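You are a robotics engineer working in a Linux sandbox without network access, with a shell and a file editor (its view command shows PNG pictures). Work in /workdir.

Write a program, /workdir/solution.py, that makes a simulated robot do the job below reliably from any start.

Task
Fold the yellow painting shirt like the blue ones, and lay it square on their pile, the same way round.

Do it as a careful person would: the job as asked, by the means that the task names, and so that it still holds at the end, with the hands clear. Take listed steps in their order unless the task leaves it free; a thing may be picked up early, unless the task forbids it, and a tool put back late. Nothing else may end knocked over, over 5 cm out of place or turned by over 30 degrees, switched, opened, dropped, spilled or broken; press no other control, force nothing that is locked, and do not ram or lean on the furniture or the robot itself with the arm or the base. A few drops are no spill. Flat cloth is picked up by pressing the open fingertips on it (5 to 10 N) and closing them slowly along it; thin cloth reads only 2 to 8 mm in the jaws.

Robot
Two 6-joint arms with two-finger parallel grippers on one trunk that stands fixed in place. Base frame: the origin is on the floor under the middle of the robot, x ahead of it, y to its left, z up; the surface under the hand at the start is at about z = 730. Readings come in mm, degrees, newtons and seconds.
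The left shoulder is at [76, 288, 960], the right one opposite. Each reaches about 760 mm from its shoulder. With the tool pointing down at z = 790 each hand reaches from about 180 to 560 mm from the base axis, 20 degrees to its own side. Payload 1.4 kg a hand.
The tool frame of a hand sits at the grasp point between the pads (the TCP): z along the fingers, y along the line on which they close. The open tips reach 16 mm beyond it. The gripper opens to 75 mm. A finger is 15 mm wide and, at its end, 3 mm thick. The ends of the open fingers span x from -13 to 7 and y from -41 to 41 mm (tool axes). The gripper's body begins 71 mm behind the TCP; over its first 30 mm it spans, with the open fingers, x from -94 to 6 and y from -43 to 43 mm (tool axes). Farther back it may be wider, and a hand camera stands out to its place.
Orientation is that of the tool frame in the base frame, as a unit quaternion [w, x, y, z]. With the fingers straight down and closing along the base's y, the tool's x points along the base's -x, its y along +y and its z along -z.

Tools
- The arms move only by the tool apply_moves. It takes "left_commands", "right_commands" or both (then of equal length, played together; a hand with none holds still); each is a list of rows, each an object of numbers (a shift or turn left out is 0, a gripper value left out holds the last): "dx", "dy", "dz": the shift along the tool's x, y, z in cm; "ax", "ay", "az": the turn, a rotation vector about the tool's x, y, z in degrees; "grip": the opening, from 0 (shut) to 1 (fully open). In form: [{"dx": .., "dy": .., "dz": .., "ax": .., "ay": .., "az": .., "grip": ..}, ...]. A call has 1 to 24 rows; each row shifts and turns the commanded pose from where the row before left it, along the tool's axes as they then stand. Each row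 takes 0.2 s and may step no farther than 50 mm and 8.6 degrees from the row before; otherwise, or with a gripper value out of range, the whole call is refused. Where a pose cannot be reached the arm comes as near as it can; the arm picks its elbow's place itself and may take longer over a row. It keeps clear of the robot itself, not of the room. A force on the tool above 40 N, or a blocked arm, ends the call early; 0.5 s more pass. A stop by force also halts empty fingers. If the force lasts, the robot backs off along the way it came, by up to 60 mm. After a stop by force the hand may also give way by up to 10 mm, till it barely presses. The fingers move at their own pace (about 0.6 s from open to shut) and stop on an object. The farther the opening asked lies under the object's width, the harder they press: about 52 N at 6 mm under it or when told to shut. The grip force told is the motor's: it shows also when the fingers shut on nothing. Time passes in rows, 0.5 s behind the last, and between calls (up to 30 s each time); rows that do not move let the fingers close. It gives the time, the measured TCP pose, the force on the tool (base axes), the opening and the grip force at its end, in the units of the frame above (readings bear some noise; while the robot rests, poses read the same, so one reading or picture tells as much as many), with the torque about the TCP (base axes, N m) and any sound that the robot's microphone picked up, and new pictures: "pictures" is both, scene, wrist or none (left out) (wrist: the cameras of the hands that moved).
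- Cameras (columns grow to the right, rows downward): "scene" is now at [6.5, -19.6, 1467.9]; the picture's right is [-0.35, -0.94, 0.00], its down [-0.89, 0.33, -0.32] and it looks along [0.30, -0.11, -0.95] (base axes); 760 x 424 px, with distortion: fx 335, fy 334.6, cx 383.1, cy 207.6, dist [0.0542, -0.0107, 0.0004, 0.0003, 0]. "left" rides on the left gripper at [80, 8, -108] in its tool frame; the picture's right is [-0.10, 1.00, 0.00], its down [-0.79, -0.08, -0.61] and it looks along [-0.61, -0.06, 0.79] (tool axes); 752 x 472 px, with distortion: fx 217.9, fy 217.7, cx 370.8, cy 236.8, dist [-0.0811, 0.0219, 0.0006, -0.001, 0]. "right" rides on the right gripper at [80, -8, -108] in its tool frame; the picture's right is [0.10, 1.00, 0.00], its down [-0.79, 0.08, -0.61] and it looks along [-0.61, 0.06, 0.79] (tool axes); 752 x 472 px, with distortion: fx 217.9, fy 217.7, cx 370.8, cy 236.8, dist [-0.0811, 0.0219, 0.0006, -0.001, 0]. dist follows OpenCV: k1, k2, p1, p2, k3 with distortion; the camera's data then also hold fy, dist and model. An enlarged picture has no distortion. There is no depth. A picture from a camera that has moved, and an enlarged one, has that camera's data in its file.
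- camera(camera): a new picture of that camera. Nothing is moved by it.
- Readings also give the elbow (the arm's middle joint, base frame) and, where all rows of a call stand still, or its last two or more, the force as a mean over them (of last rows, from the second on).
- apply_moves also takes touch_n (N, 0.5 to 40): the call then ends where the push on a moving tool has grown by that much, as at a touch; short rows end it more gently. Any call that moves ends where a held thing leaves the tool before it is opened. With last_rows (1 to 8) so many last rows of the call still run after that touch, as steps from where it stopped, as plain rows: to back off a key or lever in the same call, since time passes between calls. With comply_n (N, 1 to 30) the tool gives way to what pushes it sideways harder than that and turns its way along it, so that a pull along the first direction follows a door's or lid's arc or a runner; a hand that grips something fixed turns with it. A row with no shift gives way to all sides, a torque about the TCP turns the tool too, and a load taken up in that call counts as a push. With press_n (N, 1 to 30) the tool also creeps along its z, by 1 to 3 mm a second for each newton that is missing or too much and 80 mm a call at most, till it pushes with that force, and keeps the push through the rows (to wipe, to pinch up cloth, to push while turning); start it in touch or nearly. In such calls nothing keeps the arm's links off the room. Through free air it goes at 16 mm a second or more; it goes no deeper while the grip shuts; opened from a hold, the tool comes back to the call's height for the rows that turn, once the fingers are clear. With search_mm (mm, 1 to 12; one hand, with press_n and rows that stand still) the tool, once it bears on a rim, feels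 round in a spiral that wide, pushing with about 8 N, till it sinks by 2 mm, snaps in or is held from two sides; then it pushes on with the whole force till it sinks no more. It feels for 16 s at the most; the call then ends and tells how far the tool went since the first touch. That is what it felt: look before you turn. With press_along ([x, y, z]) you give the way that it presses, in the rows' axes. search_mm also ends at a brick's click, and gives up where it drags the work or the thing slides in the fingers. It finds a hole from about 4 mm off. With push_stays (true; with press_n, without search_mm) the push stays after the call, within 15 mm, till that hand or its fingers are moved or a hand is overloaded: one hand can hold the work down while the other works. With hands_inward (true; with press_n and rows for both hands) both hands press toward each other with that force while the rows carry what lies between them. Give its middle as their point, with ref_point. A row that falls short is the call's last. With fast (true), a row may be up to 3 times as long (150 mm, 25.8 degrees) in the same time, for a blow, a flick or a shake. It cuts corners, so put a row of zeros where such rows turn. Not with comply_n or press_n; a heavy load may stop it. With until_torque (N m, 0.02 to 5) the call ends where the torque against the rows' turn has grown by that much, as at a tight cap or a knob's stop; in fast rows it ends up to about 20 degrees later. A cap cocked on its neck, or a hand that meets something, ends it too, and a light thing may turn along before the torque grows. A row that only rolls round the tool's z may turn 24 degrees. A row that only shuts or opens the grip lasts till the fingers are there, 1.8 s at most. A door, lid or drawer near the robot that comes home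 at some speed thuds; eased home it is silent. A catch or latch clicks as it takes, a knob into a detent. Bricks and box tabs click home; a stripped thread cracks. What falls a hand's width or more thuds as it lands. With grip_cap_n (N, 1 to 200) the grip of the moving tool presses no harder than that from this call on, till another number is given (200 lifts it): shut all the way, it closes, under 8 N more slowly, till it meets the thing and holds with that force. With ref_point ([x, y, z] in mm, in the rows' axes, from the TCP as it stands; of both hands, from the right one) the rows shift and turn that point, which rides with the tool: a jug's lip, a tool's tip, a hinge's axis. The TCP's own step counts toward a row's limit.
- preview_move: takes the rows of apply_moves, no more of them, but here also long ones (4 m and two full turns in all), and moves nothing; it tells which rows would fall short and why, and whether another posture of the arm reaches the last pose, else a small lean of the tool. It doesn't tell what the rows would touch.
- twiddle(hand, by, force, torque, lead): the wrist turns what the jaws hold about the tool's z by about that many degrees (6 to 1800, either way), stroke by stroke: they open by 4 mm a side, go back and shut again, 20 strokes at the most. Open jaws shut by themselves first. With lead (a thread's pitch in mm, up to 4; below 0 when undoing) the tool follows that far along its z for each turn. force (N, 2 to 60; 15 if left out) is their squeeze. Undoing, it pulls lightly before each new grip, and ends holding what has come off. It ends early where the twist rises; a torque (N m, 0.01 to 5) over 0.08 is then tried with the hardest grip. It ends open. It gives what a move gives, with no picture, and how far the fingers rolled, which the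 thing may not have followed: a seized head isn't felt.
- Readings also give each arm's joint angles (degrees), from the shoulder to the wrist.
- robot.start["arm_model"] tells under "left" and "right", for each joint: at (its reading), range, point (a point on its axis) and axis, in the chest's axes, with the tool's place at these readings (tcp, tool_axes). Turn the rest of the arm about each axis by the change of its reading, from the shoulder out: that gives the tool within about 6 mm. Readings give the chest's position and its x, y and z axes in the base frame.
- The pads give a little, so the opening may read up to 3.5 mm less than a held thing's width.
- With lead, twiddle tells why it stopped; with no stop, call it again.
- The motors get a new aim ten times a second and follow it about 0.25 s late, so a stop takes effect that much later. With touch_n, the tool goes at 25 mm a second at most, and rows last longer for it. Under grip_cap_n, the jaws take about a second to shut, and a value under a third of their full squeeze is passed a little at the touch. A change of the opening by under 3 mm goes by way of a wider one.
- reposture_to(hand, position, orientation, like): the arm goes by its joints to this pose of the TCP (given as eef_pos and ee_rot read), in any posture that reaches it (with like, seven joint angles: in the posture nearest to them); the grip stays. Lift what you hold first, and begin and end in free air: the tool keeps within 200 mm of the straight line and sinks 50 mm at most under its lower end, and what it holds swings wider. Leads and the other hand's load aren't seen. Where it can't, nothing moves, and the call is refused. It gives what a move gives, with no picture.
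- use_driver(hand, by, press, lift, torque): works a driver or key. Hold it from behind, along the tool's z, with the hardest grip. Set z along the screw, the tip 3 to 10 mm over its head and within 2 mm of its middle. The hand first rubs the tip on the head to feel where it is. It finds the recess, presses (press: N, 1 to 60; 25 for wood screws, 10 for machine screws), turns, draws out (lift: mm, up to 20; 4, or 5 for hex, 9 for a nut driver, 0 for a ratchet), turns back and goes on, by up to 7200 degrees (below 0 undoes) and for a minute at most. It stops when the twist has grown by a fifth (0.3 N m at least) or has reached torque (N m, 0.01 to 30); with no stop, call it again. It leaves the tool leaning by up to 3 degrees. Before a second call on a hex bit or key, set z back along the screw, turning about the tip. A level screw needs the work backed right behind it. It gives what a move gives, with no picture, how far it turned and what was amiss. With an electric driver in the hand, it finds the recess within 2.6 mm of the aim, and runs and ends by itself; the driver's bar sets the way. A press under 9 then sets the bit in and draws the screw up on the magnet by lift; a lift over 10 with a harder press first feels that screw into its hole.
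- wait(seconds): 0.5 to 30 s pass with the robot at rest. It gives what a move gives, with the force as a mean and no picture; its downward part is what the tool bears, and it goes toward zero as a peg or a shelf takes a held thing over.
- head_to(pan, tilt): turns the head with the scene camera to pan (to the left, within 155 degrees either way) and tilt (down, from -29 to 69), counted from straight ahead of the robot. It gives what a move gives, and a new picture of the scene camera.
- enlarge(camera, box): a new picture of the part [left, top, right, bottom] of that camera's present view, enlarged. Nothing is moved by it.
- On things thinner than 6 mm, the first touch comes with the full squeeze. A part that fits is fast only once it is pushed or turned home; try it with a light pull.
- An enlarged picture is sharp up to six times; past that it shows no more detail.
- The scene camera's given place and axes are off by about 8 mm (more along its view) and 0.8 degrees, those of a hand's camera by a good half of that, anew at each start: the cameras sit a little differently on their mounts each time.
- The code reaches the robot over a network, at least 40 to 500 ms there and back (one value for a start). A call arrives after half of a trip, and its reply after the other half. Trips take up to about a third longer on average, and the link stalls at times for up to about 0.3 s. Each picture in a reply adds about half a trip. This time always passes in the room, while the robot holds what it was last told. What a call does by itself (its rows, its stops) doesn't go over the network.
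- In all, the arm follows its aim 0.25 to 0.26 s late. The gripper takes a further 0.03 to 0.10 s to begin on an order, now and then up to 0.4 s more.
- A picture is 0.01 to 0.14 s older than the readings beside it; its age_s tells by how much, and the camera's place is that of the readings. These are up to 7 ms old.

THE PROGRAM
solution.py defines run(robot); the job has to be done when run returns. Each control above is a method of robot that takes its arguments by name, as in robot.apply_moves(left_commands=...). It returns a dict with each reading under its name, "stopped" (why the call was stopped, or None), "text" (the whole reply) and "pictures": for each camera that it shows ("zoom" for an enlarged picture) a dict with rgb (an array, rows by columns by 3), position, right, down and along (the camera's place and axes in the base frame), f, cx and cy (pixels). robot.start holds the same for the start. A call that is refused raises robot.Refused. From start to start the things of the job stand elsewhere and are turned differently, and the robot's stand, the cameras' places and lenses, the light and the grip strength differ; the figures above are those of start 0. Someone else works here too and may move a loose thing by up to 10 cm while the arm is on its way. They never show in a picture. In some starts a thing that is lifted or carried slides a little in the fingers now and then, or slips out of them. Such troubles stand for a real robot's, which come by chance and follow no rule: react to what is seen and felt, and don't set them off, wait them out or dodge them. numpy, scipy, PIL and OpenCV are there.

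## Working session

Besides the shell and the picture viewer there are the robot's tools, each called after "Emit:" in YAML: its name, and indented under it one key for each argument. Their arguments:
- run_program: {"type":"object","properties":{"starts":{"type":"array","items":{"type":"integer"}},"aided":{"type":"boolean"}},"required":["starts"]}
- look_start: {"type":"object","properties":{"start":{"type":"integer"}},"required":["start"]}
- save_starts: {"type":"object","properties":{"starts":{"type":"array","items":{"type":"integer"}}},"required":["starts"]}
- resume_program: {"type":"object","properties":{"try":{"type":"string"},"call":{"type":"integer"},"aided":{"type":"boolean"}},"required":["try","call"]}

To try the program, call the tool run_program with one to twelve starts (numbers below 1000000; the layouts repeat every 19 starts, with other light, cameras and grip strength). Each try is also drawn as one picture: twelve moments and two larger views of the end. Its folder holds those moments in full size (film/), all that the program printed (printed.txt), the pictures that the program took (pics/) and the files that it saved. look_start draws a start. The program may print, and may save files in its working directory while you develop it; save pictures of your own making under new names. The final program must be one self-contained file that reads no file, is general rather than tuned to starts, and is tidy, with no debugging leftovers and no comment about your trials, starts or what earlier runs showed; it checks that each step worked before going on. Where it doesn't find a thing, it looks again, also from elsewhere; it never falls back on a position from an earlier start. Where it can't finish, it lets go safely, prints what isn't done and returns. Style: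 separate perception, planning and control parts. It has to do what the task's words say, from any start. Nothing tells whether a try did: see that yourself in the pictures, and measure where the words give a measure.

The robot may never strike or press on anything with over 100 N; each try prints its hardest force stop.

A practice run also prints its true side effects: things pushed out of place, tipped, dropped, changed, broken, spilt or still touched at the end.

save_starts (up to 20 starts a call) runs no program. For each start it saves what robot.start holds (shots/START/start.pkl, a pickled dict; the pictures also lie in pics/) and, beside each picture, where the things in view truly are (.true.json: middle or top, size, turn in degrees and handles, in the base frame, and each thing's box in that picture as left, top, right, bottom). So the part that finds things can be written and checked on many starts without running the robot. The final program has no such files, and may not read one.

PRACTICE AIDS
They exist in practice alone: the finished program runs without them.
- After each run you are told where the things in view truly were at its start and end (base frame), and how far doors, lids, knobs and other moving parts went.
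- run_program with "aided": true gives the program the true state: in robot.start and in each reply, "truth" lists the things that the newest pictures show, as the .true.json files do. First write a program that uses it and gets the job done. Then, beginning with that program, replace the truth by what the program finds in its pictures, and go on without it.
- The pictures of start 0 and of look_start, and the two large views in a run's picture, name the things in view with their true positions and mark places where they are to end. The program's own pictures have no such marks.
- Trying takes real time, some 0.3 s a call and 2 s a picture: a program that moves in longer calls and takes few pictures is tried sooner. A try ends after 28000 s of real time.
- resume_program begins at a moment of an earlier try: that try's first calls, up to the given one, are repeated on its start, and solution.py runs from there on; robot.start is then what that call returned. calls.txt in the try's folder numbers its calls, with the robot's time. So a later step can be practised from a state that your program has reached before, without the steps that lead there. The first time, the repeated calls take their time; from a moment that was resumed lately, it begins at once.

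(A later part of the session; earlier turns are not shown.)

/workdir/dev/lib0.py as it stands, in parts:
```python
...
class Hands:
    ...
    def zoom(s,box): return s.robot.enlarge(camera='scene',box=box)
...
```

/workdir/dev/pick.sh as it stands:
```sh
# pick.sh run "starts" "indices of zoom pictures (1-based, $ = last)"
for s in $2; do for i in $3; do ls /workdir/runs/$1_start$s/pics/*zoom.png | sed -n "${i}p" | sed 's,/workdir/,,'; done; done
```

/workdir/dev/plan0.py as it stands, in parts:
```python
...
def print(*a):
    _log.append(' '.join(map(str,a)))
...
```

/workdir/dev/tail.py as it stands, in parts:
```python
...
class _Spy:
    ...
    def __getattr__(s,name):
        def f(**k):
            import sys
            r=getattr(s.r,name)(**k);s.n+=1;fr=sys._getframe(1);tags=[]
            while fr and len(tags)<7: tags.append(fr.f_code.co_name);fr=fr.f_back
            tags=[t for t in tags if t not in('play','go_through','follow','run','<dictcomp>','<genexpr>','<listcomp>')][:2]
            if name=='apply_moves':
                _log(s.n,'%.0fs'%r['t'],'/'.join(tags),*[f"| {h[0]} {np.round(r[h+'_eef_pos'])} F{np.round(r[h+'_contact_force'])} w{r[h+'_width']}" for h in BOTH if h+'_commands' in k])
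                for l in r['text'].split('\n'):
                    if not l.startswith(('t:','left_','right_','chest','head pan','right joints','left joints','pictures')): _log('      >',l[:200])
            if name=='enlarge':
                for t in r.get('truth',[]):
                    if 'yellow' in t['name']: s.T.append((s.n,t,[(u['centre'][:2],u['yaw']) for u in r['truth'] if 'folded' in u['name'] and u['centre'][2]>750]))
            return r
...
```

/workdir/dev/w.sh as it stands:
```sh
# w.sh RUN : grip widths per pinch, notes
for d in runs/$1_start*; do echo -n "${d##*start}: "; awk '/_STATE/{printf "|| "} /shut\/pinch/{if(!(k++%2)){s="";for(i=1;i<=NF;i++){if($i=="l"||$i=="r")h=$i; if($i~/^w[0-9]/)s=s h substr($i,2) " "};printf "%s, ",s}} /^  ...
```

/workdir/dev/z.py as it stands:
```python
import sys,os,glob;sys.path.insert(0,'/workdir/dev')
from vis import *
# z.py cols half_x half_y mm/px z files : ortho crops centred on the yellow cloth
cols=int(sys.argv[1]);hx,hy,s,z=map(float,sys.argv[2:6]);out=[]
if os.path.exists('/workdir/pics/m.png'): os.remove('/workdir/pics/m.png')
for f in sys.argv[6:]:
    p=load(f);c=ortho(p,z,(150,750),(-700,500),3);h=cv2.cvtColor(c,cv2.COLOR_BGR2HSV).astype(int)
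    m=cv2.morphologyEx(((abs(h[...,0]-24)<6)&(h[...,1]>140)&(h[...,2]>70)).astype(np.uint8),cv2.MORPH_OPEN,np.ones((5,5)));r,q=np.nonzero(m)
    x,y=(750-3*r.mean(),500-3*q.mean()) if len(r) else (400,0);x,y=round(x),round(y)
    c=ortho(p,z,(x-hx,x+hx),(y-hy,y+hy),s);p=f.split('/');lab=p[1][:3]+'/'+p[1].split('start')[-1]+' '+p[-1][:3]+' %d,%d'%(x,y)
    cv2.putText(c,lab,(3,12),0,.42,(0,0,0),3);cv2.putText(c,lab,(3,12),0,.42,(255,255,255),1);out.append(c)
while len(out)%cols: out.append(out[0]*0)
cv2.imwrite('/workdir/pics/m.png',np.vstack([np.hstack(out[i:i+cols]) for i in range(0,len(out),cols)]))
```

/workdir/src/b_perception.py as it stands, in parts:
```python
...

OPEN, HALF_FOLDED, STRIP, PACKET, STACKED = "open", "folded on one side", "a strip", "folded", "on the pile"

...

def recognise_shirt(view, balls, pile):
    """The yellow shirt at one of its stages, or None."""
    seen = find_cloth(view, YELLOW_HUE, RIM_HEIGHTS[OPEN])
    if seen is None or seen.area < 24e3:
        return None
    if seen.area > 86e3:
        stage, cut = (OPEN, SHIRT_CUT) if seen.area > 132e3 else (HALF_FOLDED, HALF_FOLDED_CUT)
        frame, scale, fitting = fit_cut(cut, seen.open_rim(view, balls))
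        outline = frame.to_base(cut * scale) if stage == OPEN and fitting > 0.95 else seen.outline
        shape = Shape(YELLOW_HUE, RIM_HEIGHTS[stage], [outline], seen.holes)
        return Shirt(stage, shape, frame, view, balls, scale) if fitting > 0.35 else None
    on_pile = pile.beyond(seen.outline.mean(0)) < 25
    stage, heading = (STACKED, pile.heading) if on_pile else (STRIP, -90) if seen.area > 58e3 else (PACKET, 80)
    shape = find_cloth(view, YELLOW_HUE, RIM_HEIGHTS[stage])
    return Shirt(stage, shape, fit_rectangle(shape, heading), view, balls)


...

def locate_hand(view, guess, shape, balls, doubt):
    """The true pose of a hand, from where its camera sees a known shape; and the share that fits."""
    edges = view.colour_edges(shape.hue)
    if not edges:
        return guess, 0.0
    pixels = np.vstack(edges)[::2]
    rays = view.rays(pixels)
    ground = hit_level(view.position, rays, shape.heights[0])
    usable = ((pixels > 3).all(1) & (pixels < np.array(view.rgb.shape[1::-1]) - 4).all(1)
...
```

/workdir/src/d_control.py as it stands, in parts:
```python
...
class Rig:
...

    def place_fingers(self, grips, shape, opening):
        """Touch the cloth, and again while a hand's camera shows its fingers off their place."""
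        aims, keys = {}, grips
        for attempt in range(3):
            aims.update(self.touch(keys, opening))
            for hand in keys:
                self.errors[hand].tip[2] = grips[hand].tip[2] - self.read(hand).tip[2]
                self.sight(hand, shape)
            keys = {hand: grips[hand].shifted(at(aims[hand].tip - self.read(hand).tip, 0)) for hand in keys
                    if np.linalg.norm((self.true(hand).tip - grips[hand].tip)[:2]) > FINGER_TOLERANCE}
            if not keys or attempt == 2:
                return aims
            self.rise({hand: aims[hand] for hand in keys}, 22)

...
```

Emit:
run_program:
  starts: [58,59,60,61,64,65,66,67,70,71,73,75]
  aided: true

```text
start 58: the program ran to its end; ended at 188 s after 103 calls; force stops 0; side effects: class shirt is still touched; picture: runs/021_start58/film.png
truly, at the start (base frame, mm): yellow painting shirt middle [416.0, 80.0, 732.0], its own corners (two of the hem, then the upper outer ends) [[196.0, 262.0, 732.0], [174.0, -70.0, 732.0], [514.0, -179.0, 733.0], [547.0, 324.0, 733.0]], the middle of its top edge [619.0, 67.0, 732.0], 100% lying open; folded painting shirt middle [308.0, -383.0, 761.0], turned -89.0 degrees; folded painting shirt middle [306.0, -380.0, 740.0], turned -91.0 degrees
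truly, at the end (base frame, mm): yellow painting shirt middle [514.0, 47.0, 744.0], its own corners (two of the hem, then the upper outer ends) [[476.0, 130.0, 747.0], [512.0, 123.0, 737.0], [481.0, 105.0, 749.0], [450.0, -7.0, 739.0]], the middle of its top edge [505.0, 156.0, 733.0], 27% lying open; folded painting shirt middle [306.0, -380.0, 740.0], turned -91.0 degrees; folded painting shirt middle [308.0, -383.0, 761.0], turned -89.0 degrees
truly, parts that move: door lever turns from 0 (shut) to 40 (open) degrees: -0 at the start, -0 to -0 on the way, -0 at the end
^^
  File "solution.py", line 1076, in take
    rig.pinch(grips, shirt.shape, opening, thinnest)
    ~~~~~~~~~^^^^^^^^^^^^^^^^^^^^^^^^^^^^^^^^^^^^^^^
  File "solution.py", line 988, in pinch
    raise Trouble("the cloth could not be pinched up")
<run_path>.Trouble: the cloth could not be pinched up

start 59: the program ran to its end; ended at 182 s after 102 calls; force stops 0; side effects: none; picture: runs/021_start59/film.png
truly, at the start (base frame, mm): yellow painting shirt middle [470.0, -23.0, 732.0], its own corners (two of the hem, then the upper outer ends) [[263.0, 173.0, 732.0], [218.0, -156.0, 732.0], [549.0, -289.0, 733.0], [618.0, 211.0, 733.0]], the middle of its top edge [671.0, -51.0, 732.0], 100% lying open; folded painting shirt middle [358.0, -483.0, 761.0], turned -89.0 degrees; folded painting shirt middle [356.0, -480.0, 740.0], turned -91.0 degrees
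truly, at the end (base frame, mm): yellow painting shirt middle [344.0, -472.0, 784.0], its own corners (two of the hem, then the upper outer ends) [[413.0, -414.0, 782.0], [424.0, -461.0, 779.0], [398.0, -447.0, 783.0], [373.0, -484.0, 779.0]], the middle of its top edge [462.0, -488.0, 773.0], 30% lying open; door lever middle [39.0, 501.0, 1021.0], turned to -0.0 degrees (shut 0.0, open 40.0); folded painting shirt middle [358.0, -483.0, 761.0], turned -89.0 degrees; folded painting shirt middle [356.0, -480.0, 740.0], turned -91.0 degrees
truly, parts that move: door lever turns from 0 (shut) to 40 (open) degrees: -0 at the start, -0 to -0 on the way, -0 at the end
Done: the shirt lies folded on the pile.

start 60: the program ran to its end; ended at 172 s after 92 calls; force stops 0; side effects: none; picture: runs/021_start60/film.png
truly, at the start (base frame, mm): yellow painting shirt middle [490.0, 10.0, 732.0], its own corners (two of the hem, then the upper outer ends) [[261.0, 180.0, 732.0], [256.0, -153.0, 732.0], [601.0, -244.0, 733.0], [608.0, 260.0, 733.0]], the middle of its top edge [693.0, 7.0, 732.0], 100% lying open; folded painting shirt middle [358.0, -483.0, 761.0], turned -89.0 degrees; folded painting shirt middle [356.0, -480.0, 740.0], turned -91.0 degrees
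truly, at the end (base frame, mm): yellow painting shirt middle [348.0, -465.0, 781.0], its own corners (two of the hem, then the upper outer ends) [[404.0, -418.0, 785.0], [398.0, -491.0, 779.0], [416.0, -443.0, 773.0], [347.0, -412.0, 784.0]], the middle of its top edge [481.0, -479.0, 757.0], 34% lying open; folded painting shirt middle [357.0, -484.0, 761.0], turned -89.0 degrees; folded painting shirt middle [356.0, -480.0, 740.0], turned -91.0 degrees
truly, parts that move: door lever turns from 0 (shut) to 40 (open) degrees: -0 at the start, -0 to -0 on the way, -0 at the end
Done: the shirt lies folded on the pile.

start 61: the program ran to its end; ended at 227 s after 116 calls; force stops 1, the hardest at 40 N; side effects: none; picture: runs/021_start61/film.png
truly, at the start (base frame, mm): yellow painting shirt middle [440.0, 7.0, 732.0], its own corners (two of the hem, then the upper outer ends) [[201.0, 162.0, 732.0], [217.0, -170.0, 732.0], [567.0, -239.0, 732.0], [542.0, 265.0, 733.0]], the middle of its top edge [643.0, 17.0, 732.0], 100% lying open; folded painting shirt middle [308.0, -483.0, 761.0], turned -89.0 degrees; folded painting shirt middle [306.0, -480.0, 740.0], turned -91.0 degrees
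truly, at the end (base frame, mm): yellow painting shirt middle [254.0, -444.0, 783.0], its own corners (two of the hem, then the upper outer ends) [[322.0, -401.0, 781.0], [334.0, -497.0, 782.0], [269.0, -379.0, 772.0], [289.0, -441.0, 795.0]], the middle of its top edge [346.0, -377.0, 764.0], 29% lying open; folded painting shirt middle [308.0, -483.0, 761.0], turned -89.0 degrees; folded painting shirt middle [306.0, -480.0, 740.0], turned -91.0 degrees
truly, parts that move: door lever turns from 0 (shut) to 40 (open) degrees: -0 at the start, -0 to -0 on the way, -0 at the end
Done: the shirt lies folded on the pile.

start 64: the program ran to its end; ended at 212 s after 113 calls; force stops 1, the hardest at 40 N; side effects: class shirt is still touched; picture: runs/021_start64/film.png
truly, at the start (base frame, mm): yellow painting shirt middle [420.0, 84.0, 732.0], its own corners (two of the hem, then the upper outer ends) [[179.0, 237.0, 732.0], [199.0, -96.0, 732.0], [549.0, -161.0, 733.0], [520.0, 343.0, 733.0]], the middle of its top edge [623.0, 96.0, 732.0], 100% lying open; folded painting shirt middle [358.0, -383.0, 761.0], turned -89.0 degrees; folded painting shirt middle [356.0, -380.0, 740.0], turned -91.0 degrees
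truly, at the end (base frame, mm): yellow painting shirt middle [512.0, 54.0, 743.0], its own corners (two of the hem, then the upper outer ends) [[462.0, 113.0, 739.0], [541.0, 106.0, 737.0], [466.0, 112.0, 758.0], [475.0, 20.0, 745.0]], the middle of its top edge [502.0, 192.0, 732.0], 30% lying open; folded painting shirt middle [356.0, -380.0, 740.0], turned -91.0 degrees; folded painting shirt middle [358.0, -383.0, 761.0], turned -89.0 degrees
truly, parts that move: door lever turns from 0 (shut) to 40 (open) degrees: -0 at the start, -0 to -0 on the way, -0 at the end
^^
  File "solution.py", line 1076, in take
    rig.pinch(grips, shirt.shape, opening, thinnest)
    ~~~~~~~~~^^^^^^^^^^^^^^^^^^^^^^^^^^^^^^^^^^^^^^^
  File "solution.py", line 988, in pinch
    raise Trouble("the cloth could not be pinched up")
<run_path>.Trouble: the cloth could not be pinched up

start 65: the program ran to its end; ended at 197 s after 96 calls; force stops 0; side effects: none; picture: runs/021_start65/film.png
truly, at the start (base frame, mm): yellow painting shirt middle [461.0, 57.0, 732.0], its own corners (two of the hem, then the upper outer ends) [[225.0, 217.0, 732.0], [235.0, -116.0, 732.0], [583.0, -192.0, 733.0], [568.0, 312.0, 733.0]], the middle of its top edge [664.0, 63.0, 732.0], 100% lying open; folded painting shirt middle [358.0, -383.0, 761.0], turned -89.0 degrees; folded painting shirt middle [356.0, -380.0, 740.0], turned -91.0 degrees
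truly, at the end (base frame, mm): yellow painting shirt middle [330.0, -372.0, 784.0], its own corners (two of the hem, then the upper outer ends) [[386.0, -303.0, 785.0], [390.0, -383.0, 785.0], [378.0, -325.0, 793.0], [363.0, -321.0, 782.0]], the middle of its top edge [454.0, -357.0, 773.0], 30% lying open; folded painting shirt middle [358.0, -383.0, 761.0], turned -89.0 degrees; folded painting shirt middle [356.0, -380.0, 740.0], turned -91.0 degrees
truly, parts that move: door lever turns from 0 (shut) to 40 (open) degrees: -0 at the start, -0 to -0 on the way, -0 at the end
Done: the shirt lies folded on the pile.

start 66: the program ran to its end; ended at 164 s after 87 calls; force stops 0; side effects: none; picture: runs/021_start66/film.png
truly, at the start (base frame, mm): yellow painting shirt middle [418.0, 93.0, 732.0], its own corners (two of the hem, then the upper outer ends) [[198.0, 274.0, 732.0], [177.0, -58.0, 732.0], [517.0, -166.0, 733.0], [548.0, 338.0, 733.0]], the middle of its top edge [621.0, 81.0, 732.0], 100% lying open; folded painting shirt middle [308.0, -383.0, 761.0], turned -89.0 degrees; folded painting shirt middle [306.0, -380.0, 740.0], turned -91.0 degrees
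truly, at the end (base frame, mm): yellow painting shirt middle [304.0, -369.0, 783.0], its own corners (two of the hem, then the upper outer ends) [[379.0, -314.0, 788.0], [385.0, -390.0, 780.0], [370.0, -346.0, 777.0], [274.0, -292.0, 787.0]], the middle of its top edge [426.0, -389.0, 770.0], 31% lying open; folded painting shirt middle [308.0, -383.0, 761.0], turned -89.0 degrees; folded painting shirt middle [306.0, -380.0, 740.0], turned -91.0 degrees
truly, parts that move: door lever turns from 0 (shut) to 40 (open) degrees: -0 at the start, -0 to -0 on the way, -0 at the end
Done: the shirt lies folded on the pile.

start 67: the program ran to its end; ended at 100 s after 55 calls; force stops 0; side effects: class shirt is still touched; picture: runs/021_start67/film.png
truly, at the start (base frame, mm): yellow painting shirt middle [447.0, 97.0, 732.0], its own corners (two of the hem, then the upper outer ends) [[247.0, 300.0, 732.0], [191.0, -29.0, 732.0], [518.0, -171.0, 733.0], [602.0, 327.0, 733.0]], the middle of its top edge [647.0, 63.0, 732.0], 100% lying open; folded painting shirt middle [358.0, -333.0, 761.0], turned -89.0 degrees; folded painting shirt middle [356.0, -330.0, 740.0], turned -91.0 degrees
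truly, at the end (base frame, mm): yellow painting shirt middle [491.0, 18.0, 737.0], its own corners (two of the hem, then the upper outer ends) [[472.0, 247.0, 746.0], [544.0, 238.0, 747.0], [422.0, -100.0, 735.0], [495.0, -64.0, 757.0]], the middle of its top edge [462.0, -177.0, 732.0], 52% lying open; folded painting shirt middle [356.0, -330.0, 740.0], turned -91.0 degrees; folded painting shirt middle [358.0, -333.0, 761.0], turned -89.0 degrees
truly, parts that move: door lever turns from 0 (shut) to 40 (open) degrees: -0 at the start, -0 to -0 on the way, -0 at the end
~^^^^^^^^^^^^^^^^^^^^^^^^^^^^^^^^^^^^^^^^^^^^^^^^^^^^^^^^^^^^^^^^^^^^^^^^^^^^^^^^^^^^^^^^^^^^^^^^^^^^
  File "solution.py", line 902, in go_through
    raise Trouble(hindrance)
<run_path>.Trouble: stopped in row 2 (left hand): the held thing left the tool; the commanded pose is now the measured one

start 70: the program ran to its end; ended at 95 s after 39 calls; force stops 0; side effects: none; picture: runs/021_start70/film.png
truly, at the start (base frame, mm): yellow painting shirt middle [414.0, 172.0, 732.0], its own corners (two of the hem, then the upper outer ends) [[190.0, 347.0, 732.0], [176.0, 15.0, 732.0], [519.0, -85.0, 733.0], [539.0, 419.0, 733.0]], the middle of its top edge [617.0, 163.0, 732.0], 100% lying open; folded painting shirt middle [308.0, -333.0, 761.0], turned -89.0 degrees; folded painting shirt middle [306.0, -330.0, 740.0], turned -91.0 degrees
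truly, at the end (base frame, mm): yellow painting shirt middle [496.0, 40.0, 737.0], its own corners (two of the hem, then the upper outer ends) [[490.0, 266.0, 750.0], [538.0, 260.0, 744.0], [414.0, -65.0, 737.0], [512.0, -77.0, 763.0]], the middle of its top edge [464.0, -154.0, 732.0], 49% lying open; folded painting shirt middle [308.0, -333.0, 761.0], turned -89.0 degrees; folded painting shirt middle [306.0, -330.0, 740.0], turned -91.0 degrees
truly, parts that move: door lever turns from 0 (shut) to 40 (open) degrees: -0 at the start, -0 to -0 on the way, -0 at the end
run
    holds[shirt.stage](shirt)
    ~~~~~~~~~~~~~~~~~~^^^^^^^
  File "solution.py", line 1100, in fold_across
    self.take(plan.grips, shirt)
    ~~~~~~~~~^^^^^^^^^^^^^^^^^^^
  File "solution.py", line 1075, in take
    raise Trouble("the shirt was moved")
<run_path>.Trouble: the shirt was moved

start 71: the program ran to its end; ended at 161 s after 89 calls; force stops 0; side effects: class shirt is still touched; picture: runs/021_start71/film.png
truly, at the start (base frame, mm): yellow painting shirt middle [470.0, 62.0, 732.0], its own corners (two of the hem, then the upper outer ends) [[217.0, 193.0, 732.0], [265.0, -136.0, 732.0], [620.0, -171.0, 733.0], [547.0, 328.0, 733.0]], the middle of its top edge [671.0, 91.0, 732.0], 100% lying open; folded painting shirt middle [358.0, -383.0, 761.0], turned -89.0 degrees; folded painting shirt middle [356.0, -380.0, 740.0], turned -91.0 degrees
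truly, at the end (base frame, mm): yellow painting shirt middle [488.0, 60.0, 743.0], its own corners (two of the hem, then the upper outer ends) [[403.0, 122.0, 746.0], [484.0, 125.0, 738.0], [453.0, 134.0, 740.0], [447.0, 25.0, 746.0]], the middle of its top edge [493.0, 184.0, 733.0], 29% lying open; folded painting shirt middle [356.0, -380.0, 740.0], turned -91.0 degrees; folded painting shirt middle [358.0, -383.0, 761.0], turned -89.0 degrees
truly, parts that move: door lever turns from 0 (shut) to 40 (open) degrees: -0 at the start, -0 to -0 on the way, -0 at the end
~^^^^^^^^^^^^^^^^^^^^^^^^^^^^^^^^^^^^^^^^^^^^^^^^^^^^^^^^^^^^^^^^^^^^^^^^^^^^^^^^^^^^^^^^^^^^^^^^^^^^
  File "solution.py", line 902, in go_through
    raise Trouble(hindrance)
<run_path>.Trouble: stopped in row 2 (left hand): the held thing left the tool; the commanded pose is now the measured one

start 73: the program ran to its end; ended at 17 s after 10 calls; force stops 0; side effects: none; picture: runs/021_start73/film.png
truly, at the start (base frame, mm): yellow painting shirt middle [502.0, 52.0, 732.0], its own corners (two of the hem, then the upper outer ends) [[302.0, 255.0, 732.0], [246.0, -73.0, 732.0], [572.0, -216.0, 732.0], [658.0, 281.0, 733.0]], the middle of its top edge [702.0, 17.0, 732.0], 100% lying open; folded painting shirt middle [408.0, -383.0, 761.0], turned -89.0 degrees; folded painting shirt middle [406.0, -380.0, 740.0], turned -91.0 degrees
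truly, at the end (base frame, mm): yellow painting shirt middle [502.0, 52.0, 732.0], its own corners (two of the hem, then the upper outer ends) [[302.0, 255.0, 732.0], [246.0, -73.0, 732.0], [572.0, -216.0, 732.0], [658.0, 281.0, 733.0]], the middle of its top edge [702.0, 17.0, 732.0], 100% lying open; folded painting shirt middle [408.0, -383.0, 761.0], turned -89.0 degrees; folded painting shirt middle [406.0, -380.0, 740.0], turned -91.0 degrees
    holds[shirt.stage](shirt)
    ~~~~~~~~~~~~~~~~~~^^^^^^^
  File "solution.py", line 1083, in fold_first_side
    self.take(plan.grips, shirt)
    ~~~~~~~~~^^^^^^^^^^^^^^^^^^^
  File "solution.py", line 1075, in take
    raise Trouble("the shirt was moved")
<run_path>.Trouble: the shirt was moved

start 75: the program ran to its end; ended at 164 s after 96 calls; force stops 0; side effects: none; picture: runs/021_start75/film.png
truly, at the start (base frame, mm): yellow painting shirt middle [480.0, 33.0, 732.0], its own corners (two of the hem, then the upper outer ends) [[263.0, 219.0, 732.0], [235.0, -113.0, 732.0], [573.0, -228.0, 733.0], [616.0, 275.0, 733.0]], the middle of its top edge [682.0, 16.0, 732.0], 100% lying open; folded painting shirt middle [358.0, -433.0, 761.0], turned -89.0 degrees; folded painting shirt middle [356.0, -430.0, 740.0], turned -91.0 degrees
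truly, at the end (base frame, mm): yellow painting shirt middle [350.0, -412.0, 782.0], its own corners (two of the hem, then the upper outer ends) [[409.0, -338.0, 777.0], [418.0, -431.0, 780.0], [429.0, -397.0, 775.0], [321.0, -344.0, 796.0]], the middle of its top edge [478.0, -414.0, 762.0], 33% lying open; folded painting shirt middle [358.0, -433.0, 761.0], turned -89.0 degrees; folded painting shirt middle [356.0, -430.0, 740.0], turned -91.0 degrees
truly, parts that move: door lever turns from 0 (shut) to 40 (open) degrees: -0 at the start, -0 to -0 on the way, -0 at the end
Done: the shirt lies folded on the pile.
```

```bash
cd /workdir; sed -i 's/if(!(k++%2))/if((k++%3)==1)/' dev/w.sh; sh dev/w.sh 021
cat > dev/st.py <<'E'
# st.py RUN stage(s) [starts] : the survey pictures at which the shirt was recognised at that stage
import sys,glob,re,os
run,stages=sys.argv[1],sys.argv[2];N={'o':'open','h':'folded on one side','s':'a strip','p':"'folded'",'e':'on the pile'}
for c in stages:
  for d in ([f'runs/{run}_start{s}' for s in sys.argv[3:]] or sorted(glob.glob(f'runs/{run}_start*'))):
    Z=sorted(glob.glob(d+'/pics/*zoom.png'));calls=[l for l in open(d+'/calls.txt')];en=[int(l.split()[0].rstrip(':.')) for l in calls if 'enlarge' in l];last=0;hit=None
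    for l in open(d+'/log.txt'):
        m=re.match(r'(\d+) \d+s',l)
        if m: last=int(m[1])
        if 'recognise' in l and N[c] in l:
            k=last+1
            while k+1 in en: k+=1
            hit=k
    if hit in en: print(Z[en.index(hit)])
E
sed -i 's/(h\[...,1\]>140)/(h[...,1]>105)/;s/abs(h\[...,0\]-24)<6/abs(h[...,0]-25)<8/' dev/z.py
head -3 runs/021_start58/calls.txt | cut -c1-100; python3 dev/z.py 5 130 150 1 745 $(python3 dev/st.py 021 p) ; cp pics/m.png pics/m1.png;  python3 dev/z.py 6 160 135 1.1 780 $(python3 dev/st.py 021 e)
```

```text
58: l3.2 r2.4 , || h-98.4 408x164 || l38.0 r37.8 , h88.9 206x195 || l0.0 r6.0 , l55.6 , l0.0 , 
59: l4.7 r3.5 , || h-97.5 421x183 || l38.0 r38.2 , l1.7 , l53.2 , h82.8 214x201 || l6.3 r6.4 , h-5.2 205x205 || 
60: l4.2 r2.9 , || h-95.1 424x184 || l37.8 r37.8 , h88.4 208x201 || l5.1 r6.4 , h-0.5 223x229 || 
61: l3.2 r3.0 , || h-96.6 427x178 || l38.1 r37.8 , h90.5 243x183 || l0.0 r5.4 , [stops so far: 1, the hardest at 40 N] [stopped in row 4 (left hand): the force on the] [stops so far: 1, the hardest at 40 N] [stops so far: 1, the hardest at 40 N] [stops so far: 1, the hardest at 40 N] [stops so far: 1, the hardest at 40 N] [stops so far: 1, the hardest at 40 N] [stops so far: 1, the hardest at 40 N] [stops so far: 1, the hardest at 40 N] [stops so far: 1, the hardest at 40 N] l0.0 , [stops so far: 1, the hardest at 40 N] [stops so far: 1, the hardest at 40 N] [stops so far: 1, the hardest at 40 N] [stops so far: 1, the hardest at 40 N] [stops so far: 1, the hardest at 40 N] [stops so far: 1, the hardest at 40 N] [stops so far: 1, the hardest at 40 N] [stops so far: 1, the hardest at 40 N] [stops so far: 1, the hardest at 40 N] [stops so far: 1, the hardest at 40 N] [stops so far: 1, the hardest at 40 N] [stops so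 far: 1, the hardest at 40 N] [stops so far: 1, the hardest at 40 N] [stops so far: 1, the hardest at 40 N] [left hand out of reach, approached as far as t] [stops so far: 1, the hardest at 40 N] [left hand out of reach, approached as far as t] [stops so far: 1, the hardest at 40 N] [stops so far: 1, the hardest at 40 N] [stops so far: 1, the hardest at 40 N] h-0.9 153x241 || 
64: l3.9 r3.1 , || h-96.3 427x170 || l38.2 r37.8 , h93.0 241x180 || l6.2 r1.6 , r55.8 , r47.6 , [stops so far: 1, the hardest at 40 N] [stopped in row 2 (right hand): the force on th] [stops so far: 1, the hardest at 40 N] [stops so far: 1, the hardest at 40 N] 
65: l5.3 r3.0 , || l35.0 , h-95.4 425x184 || l4.2 r4.2 , h83.6 232x197 || h3.5 218x202 || 
66: l3.6 r2.8 , || h-98.0 426x186 || l37.8 r38.2 , h87.5 186x198 || l4.4 r5.6 , h-4.5 215x202 || 
67: l3.2 r2.4 , || h-96.2 426x181 || l37.8 r38.2 , [stopped in row 2 (left hand): the held thing l] 
70: l3.2 r3.0 , || h-96.8 427x171 || 
71: l3.1 r2.9 , || h-98.1 418x182 || l38.5 r38.0 , h88.4 225x192 || l1.0 r4.7 , [stopped in row 2 (left hand): the held thing l] 
73: 
75: l3.0 r2.7 , || h-97.5 425x184 || l38.2 r38.2 , h81.3 203x201 || l6.1 r6.2 , h1.7 216x206 || 
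1 4.9 s apply_moves
2 6.4 s head_to
3 6.8 s enlarge
```

View /workdir/pics/m1.png

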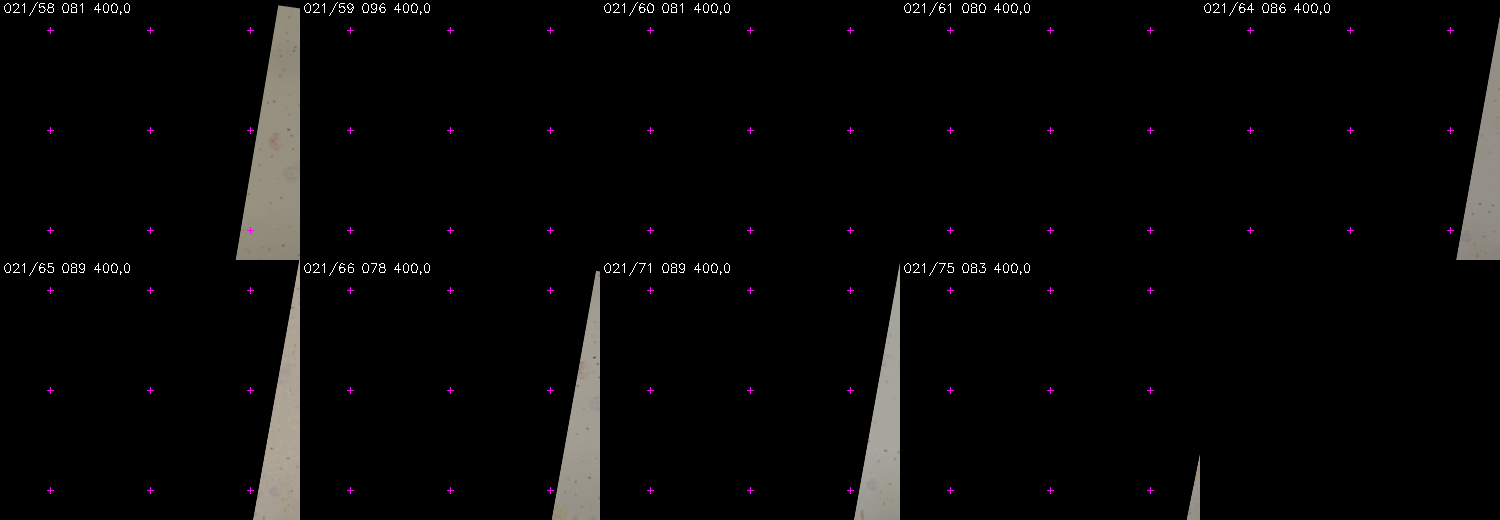

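View /workdir/pics/m.png

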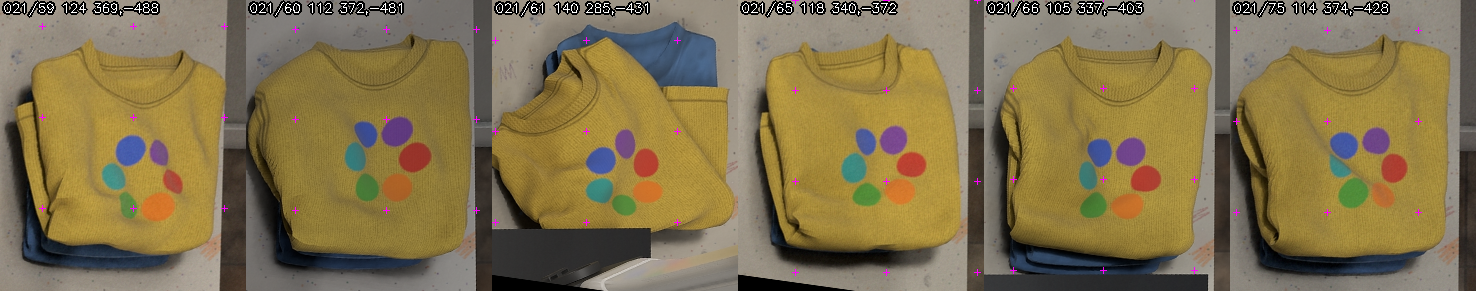

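```bash
cd /workdir && sed -i "s/            while k+1 in en: k+=1/            k+=1 if c!='o' else 3/" dev/st.py && sed -i "s/'pictures'))/'pictures','stops so far'))/" dev/tail.py && cat > dev/w.py <<'E'
import sys,glob,re
for d in sorted(glob.glob(f'runs/{sys.argv[1]}_start*')):
    o=d.split('start')[-1]+': ';t=0;last=''
    for l in open(d+'/log.txt'):
        if ' touch/' in l: t+=1
        if ' shut/' in l: last=' '.join(h+w for h,w in re.findall(r'\| (.) .*? w([\d.]+)',l))
        elif last and '>' not in l: o+='t%d %s, '%(t,last);last='';t=0
        if 'fit_rectangle Y' in l: o+='|| '+' '.join(l.split()[-2:])+' '
        if 'one side' in l: o+='|| '
        if l.startswith('      >') and 'so far' not in l: o+='['+re.sub(r'stopped in row \d+ |; the comm.*|, approached.*','',l[8:].strip())[:40]+'] '
        if 'TROUBLE' in l: o+=l.strip()[:50]+' '
    print(o)
E
python3 dev/w.py 021; python3 dev/z.py 4 120 240 1.3 738 $(python3 dev/st.py 021 s) ; cp pics/m.png pics/m1.png; python3 dev/z.py 5 130 150 1 745 $(python3 dev/st.py 021 p)
```

```text
58: t1 l3.2 r2.4, || t2 l3.2 r1.8, || h-98.4 408x164 t3 l2.4 r5.6, || h88.9 206x195 t3 l0.0 r6.0, t1 l0.0, t3 l0.0, t1 l0.0, 
59: t1 l4.7 r3.5, || t2 l3.4 r2.2, || h-97.5 421x183 t2 l1.6 r3.5, t1 l1.7, t2 l1.6, t1 l3.4, || h82.8 214x201 t2 l6.3 r6.4, || h-5.2 205x205 
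60: t2 l4.2 r2.9, || t1 l3.2 r1.9, || h-95.1 424x184 t3 l3.5 r3.8, || h88.4 208x201 t3 l5.1 r6.4, || h-0.5 223x229 
61: t1 l3.2 r3.0, || t2 l2.4 r1.9, || h-96.6 427x178 t3 l3.0 r4.1, || h90.5 243x183 [(left hand): the force on the tool passe] t3 l0.0 r5.4, t3 l0.0, t3 l3.5, [left hand out of reach] [left hand out of reach] || h-0.9 153x241 
64: t3 l3.9 r3.1, || t2 l2.3 r2.0, || h-96.3 427x170 t2 l2.7 r2.7, || h93.0 241x180 t3 l6.2 r1.6, t3 r0.0, t3 r0.0, [(right hand): the force on the tool pass] t1 r0.0, 
65: t1 l5.3 r3.0, || t2 l1.1 r1.9, t2 l3.4, || h-95.4 425x184 t3 l4.2 r4.2, || h83.6 232x197 t3 l4.2 r7.2, || h3.5 218x202 
66: t1 l3.6 r2.8, || t2 l3.2 r2.4, || h-98.0 426x186 t3 l2.6 r3.4, || h87.5 186x198 t2 l4.4 r5.6, || h-4.5 215x202 
67: t2 l3.2 r2.4, || t2 l2.2 r2.4, || h-96.2 426x181 t2 l2.0 r3.4, [(left hand): the held thing left the too] 
70: t1 l3.2 r3.0, || t1 l3.5 r1.6, || h-96.8 427x171 
71: t3 l3.1 r2.9, || t2 l2.3 r1.8, || h-98.1 418x182 t3 l3.4 r3.9, || h88.4 225x192 t3 l1.0 r4.7, [(left hand): the held thing left the too] 
73: 
75: t3 l3.0 r2.7, || t2 l2.3 r2.3, || h-97.5 425x184 t2 l3.4 r2.9, || h81.3 203x201 t3 l6.1 r6.2, || h1.7 216x206 
```

View /workdir/pics/m1.png

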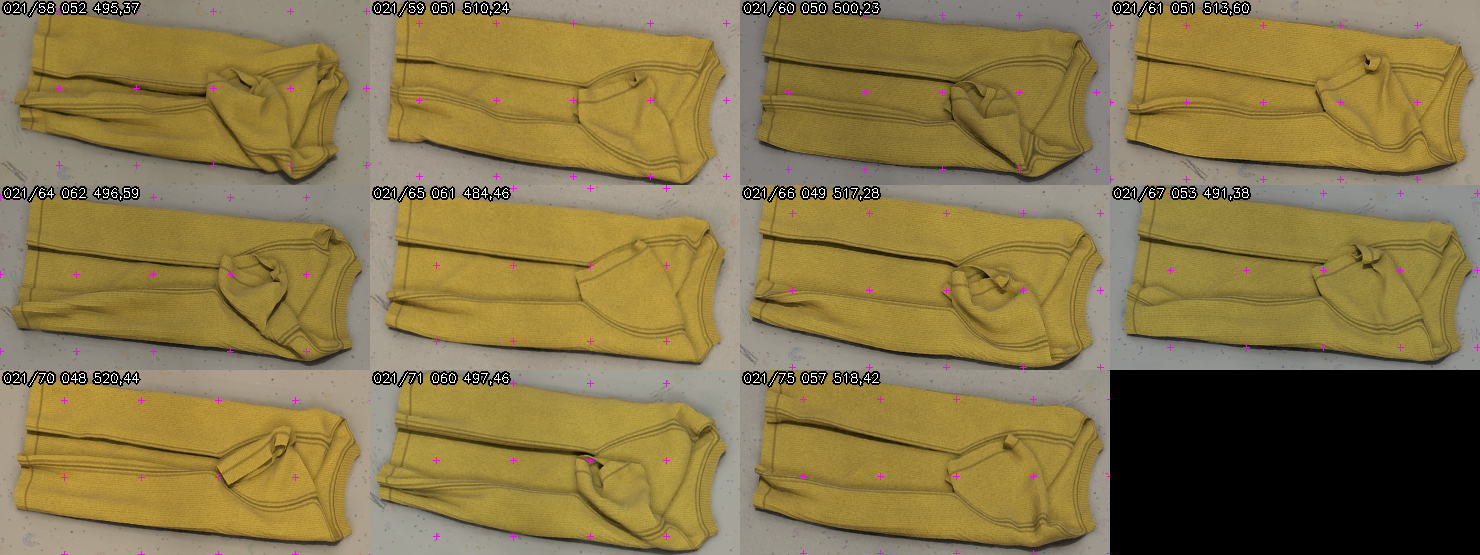

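View /workdir/pics/m.png

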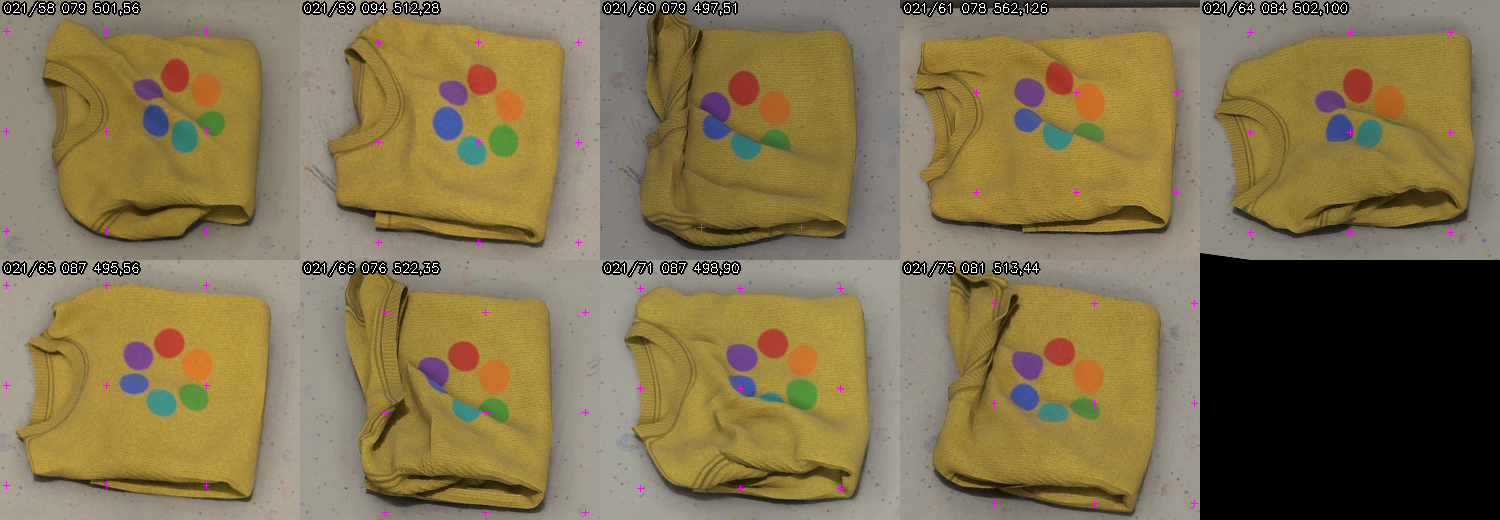

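```bash
cd /workdir && for s in 61 58; do echo "== $s"; grep -v "shut/\|fit_\|recognise\|let_go\|park" runs/021_start$s/log.txt | sed 's/F\[[^]]*\]//g;s/  */ /g;s/place_fingers//;s/locate_hand/LH/' | cut -c1-150 | sed -n '4,52p'; done
```

```text
== 61
 LH [10.3 16.3 1.6] [-1.5 -0.4 -1.8] q1.00
 camera_shift [-4. 2.6 0.9]
 LH [16.3 5.4 0.4] [-2.3 2.5 0.4] q1.00
9 18s travel/take | l [249. -98. 815.] w38.1 | r [598. -70. 816.] w38.1
11 22s touch/ | l [ 247. -100. 752.] w38.1 | r [602. -67. 757.] w38.1
 LH [4.4 0.2 1.6] [ 0.9 -0.5 -0.2] q0.99
 LH [-4.4 -0. 4.4] [ 0.2 -0.3 0.3] q1.00
 miss [ 3.8 -0.2] [-0.2 3.6] elbow 65.6 63.9
16 28s rise/shut | l [ 247. -100. 756.] w3.0 | r [602. -68. 760.] w3.0
17 36s carry/fold_first_side | l [ 240. 258. 1113.] w2.7 | r [ 206. -114. 1123.] w2.7
18 42s carry/fold_first_side | l [601. 212. 766.] w2.7 | r [ 561. -144. 773.] w2.7
_STATE= [[-12.3, -11.0, -1.7], [[[1.4, 5.7, -3.1], [-0.015, -0.011, 0.033], [5.2, -0.3, -3.3]], [[-1.4, -5.5, -9.5], [0.053, -0.01, -0.009], [-4.0, 2.
24 61s travel/take | l [400. 250. 823.] w29.7 | r [274. -43. 830.] w29.7
26 64s touch/ | l [398. 250. 749.] w29.7 | r [271. -46. 753.] w29.7
 LH [-0.1 -3.9 -0.1] [-1. 0.8 1.1] q0.94
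 LH [11.6 -7.2 -1.9] [ 0.4 0.9 -0.1] q1.00
29 67s rise/ | r [272. -45. 777.] w29.7
30 69s touch/ | r [261. -37. 751.] w29.7
 LH [ 4. -2.3 -2.2] [ 0.2 1.1 -0.6] q1.00
 miss [-0.3 -3.2] [ 4.7 -2.2] elbow 113.8 111.2
34 74s rise/shut | l [398. 251. 760.] w2.4 | r [261. -37. 764.] w1.9
35 78s carry/fold_second_side | l [469. 245. 763.] w2.2 | r [507. -69. 800.] w1.6
_STATE= [[-12.3, -11.0, -1.7], [[[1.3, 1.8, -0.9], [-0.012, -0.018, 0.026], [5.2, -0.3, -3.3]], [[14.2, -15.0, -5.2], [0.057, 0.0, -0.005], [-4.0, 2.6
41 99s travel/take | l [ 405. -132. 818.] w38.1 | r [ 517. -140. 823.] w37.8
43 102s touch/ | l [ 408. -136. 755.] w38.1 | r [ 519. -140. 754.] w37.8
 LH [ 9.5 -7.9 0. ] [ 0. -0. -0.7] q1.00
 LH [-14.8 12.8 0. ] [-0. 0. -1.] q1.00
46 105s rise/ | l [ 404. -129. 760.] w38.1 | r [ 515. -141. 769.] w37.8
47 106s touch/ | l [ 395. -120. 755.] w38.1 | r [ 533. -151. 754.] w37.8
 LH [3. 5.8 0. ] [ 0.1 0. -0.8] q1.00
 LH [-1. 3.6 -0. ] [-0. -0. 0.2] q1.00
50 109s rise/ | l [ 394. -117. 771.] w38.1
51 111s touch/ | l [ 393. -132. 755.] w38.1
 LH [6.7 4.8 0. ] [ 0. 0. -0.5] q1.00
 miss [6.4 2.8] [-1.1 3.9] elbow 85.5 72.9
55 116s rise/shut | l [ 395. -130. 762.] w3.0 | r [ 528. -152. 762.] w4.1
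56 124s carry/fold_across | l [426. 146. 782.] w3.0 | r [556. 115. 782.] w3.8
57 126s settle/fold_across | l [424. 145. 782.] w3.0 | r [556. 116. 777.] w3.8
_STATE= [[-12.3, -11.0, -1.7], [[[20.6, 4.6, -10.8], [-0.014, -0.022, 0.033], [5.2, -0.3, -3.3]], [[-1.6, 1.4, -6.0], [0.056, -0.001, -0.002], [-4.0, 
65 143s travel/stack | r [ 279. -496. 926.] w75.1
 LH [ 5.1 14.1 0.1] [-0. -0. -0.2] q0.97
67 149s travel/take | l [444. 14. 830.] w45.9 | r [608. 1. 824.] w45.9
69 152s touch/ | l [439. 16. 749.] w45.9 | r [615. 5. 765.] w45.9
 LH [-13.9 -7.6 -0.1] [ 0.1 0. -0.7] q1.00
 LH [-1.4 3.2 -0. ] [-0. 0. -0.3] q1.00
72 155s rise/ | l [442. 14. 776.] w45.9 | r [611. 2. 772.] w45.9
73 157s touch/ | l [468. 11. 755.] w45.9 | r [604. -4. 766.] w45.9
 LH [ 9.5 -4.5 0. ] [ 0.1 0. -0.7] q1.00
 LH [-8.6 3.1 -0. ] [-0. 0. -0.6] q1.00
== 58
 LH [-13.6 -6.2 2.8] [1.1 3.2 2.4] q1.00
 camera_shift [-0.4 1.3 0.2]
 LH [-13.3 -22.1 0.5] [-0.6 3. -0.8] q1.00
9 19s travel/take | l [220. -3. 817.] w38.0 | r [560. -19. 813.] w38.0
11 21s touch/ | l [218. -3. 748.] w38.0 | r [567. -13. 756.] w38.0
 LH [4. 3.8 2.4] [ 0.5 -0.6 -1.3] q0.18
 LH [-1.4 -4.7 3. ] [-0.6 0.2 0. ] q1.00
 miss [-0.5 -0.1] [3.1 2.3] elbow 99.1 67.5
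16 28s rise/shut | l [220. -6. 755.] w3.2 | r [566. -14. 758.] w2.4
17 35s carry/fold_first_side | l [ 239. 250. 1111.] w2.8 | r [ 209. -103. 1125.] w2.2
18 41s carry/fold_first_side | l [601. 204. 766.] w2.8 | r [ 562. -132. 774.] w2.2
_STATE= [[7.0, 15.1, 11.2], [[[-0.1, 8.0, -1.2], [0.06, -0.005, -0.041], [2.5, 2.2, -2.3]], [[-1.3, -12.6, -9.4], [0.052, 0.019, 0.012], [-0.4, 1.3, 0
24 60s travel/take | l [426. 262. 820.] w29.8 | r [293. 5. 827.] w30.2
26 63s touch/ | l [426. 261. 750.] w29.8 | r [290. 5. 753.] w30.2
 LH [-0.8 -0.8 -1. ] [-0.1 0.4 0.3] q0.83
 LH [ 9.1 -2.8 -1.6] [-0.5 0.4 -0.6] q0.70
29 65s rise/ | r [291. 5. 774.] w30.2
30 67s touch/ | r [283. 11. 751.] w30.0
 LH [ 0.9 -0.6 -2.4] [-0.2 0.5 -0.5] q0.67
 miss [-0. -1.5] [1.8 1. ] elbow 113.3 95.6
34 71s rise/shut | l [424. 263. 758.] w3.2 | r [283. 10. 762.] w1.8
35 76s carry/fold_second_side | l [480. 250. 765.] w3.2 | r [508. -30. 799.] w1.8
36 77s settle/fold_second_side | l [482. 253. 765.] w3.2 | r [515. -32. 798.] w1.8
_STATE= [[7.0, 15.1, 11.2], [[[-1.0, 7.1, -3.6], [0.063, -0.007, -0.044], [2.5, 2.2, -2.3]], [[8.7, -16.0, -5.7], [0.058, 0.02, 0.018], [-0.4, 1.3, 0.
42 96s travel/take | l [ 421. -115. 821.] w38.2 | r [ 519. -117. 828.] w37.8
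44 99s touch/ | l [ 425. -123. 762.] w38.0 | r [ 518. -115. 754.] w37.8
 LH [16.4 0.6 0. ] [ 0.1 0. -1.1] q1.00
 LH [-10.9 7.3 0. ] [ 0. 0. -1.] q0.69
47 102s rise/ | l [ 421. -117. 767.] w38.0 | r [ 515. -116. 770.] w37.8
48 104s touch/ | l [ 400. -109. 765.] w38.2 | r [ 528. -121. 754.] w37.8
 LH [15.1 -3.3 0. ] [-0. 0. 0.1] q1.00
 LH [-3. 1.6 0. ] [ 0. 0. -1.3] q0.82
51 106s rise/ | l [ 398. -105. 778.] w38.2
52 108s touch/ | l [ 386. -112. 762.] w38.2
 LH [-2.3 -0.6 -0. ] [-0.1 0. 0.6] q1.00
 miss [-4.8 0. ] [-3.6 3. ] elbow 91.9 74.1
56 113s rise/shut | l [ 388. -108. 773.] w2.4 | r [ 526. -121. 760.] w5.6
57 121s carry/fold_across | l [428. 143. 785.] w2.4 | r [569. 119. 782.] w5.2
58 122s settle/fold_across | l [429. 145. 785.] w2.4 | r [569. 121. 778.] w5.2
_STATE= [[7.0, 15.1, 11.2], [[[28.3, 3.8, -18.5], [0.062, -0.009, -0.04], [2.5, 2.2, -2.3]], [[-5.2, -7.0, -6.0], [0.057, 0.018, 0.025], [-0.4, 1.3, 0
66 137s travel/stack | r [ 278. -393. 922.] w74.8
 LH [ 4. 14.2 0.1] [-0. -0. -0.4] q0.88
68 143s travel/take | l [394. -16. 841.] w46.4 | r [582. -22. 823.] w45.8
70 146s touch/ | l [388. -12. 758.] w46.4 | r [584. -20. 762.] w45.8
 LH [-24.4 9.6 -0. ] [-0. 0. 0.6] q1.00
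 LH [7.7 3.3 0. ] [-0. -0.1 1.9] q1.00
73 148s rise/ | l [392. -16. 787.] w46.4 | r [580. -20. 769.] w45.8
74 150s touch/ | l [425. -32. 762.] w46.4 | r [571. -24. 762.] w45.8
 LH [4.8 1.5 0. ] [ 0. 0. -0.2] q0.91
```

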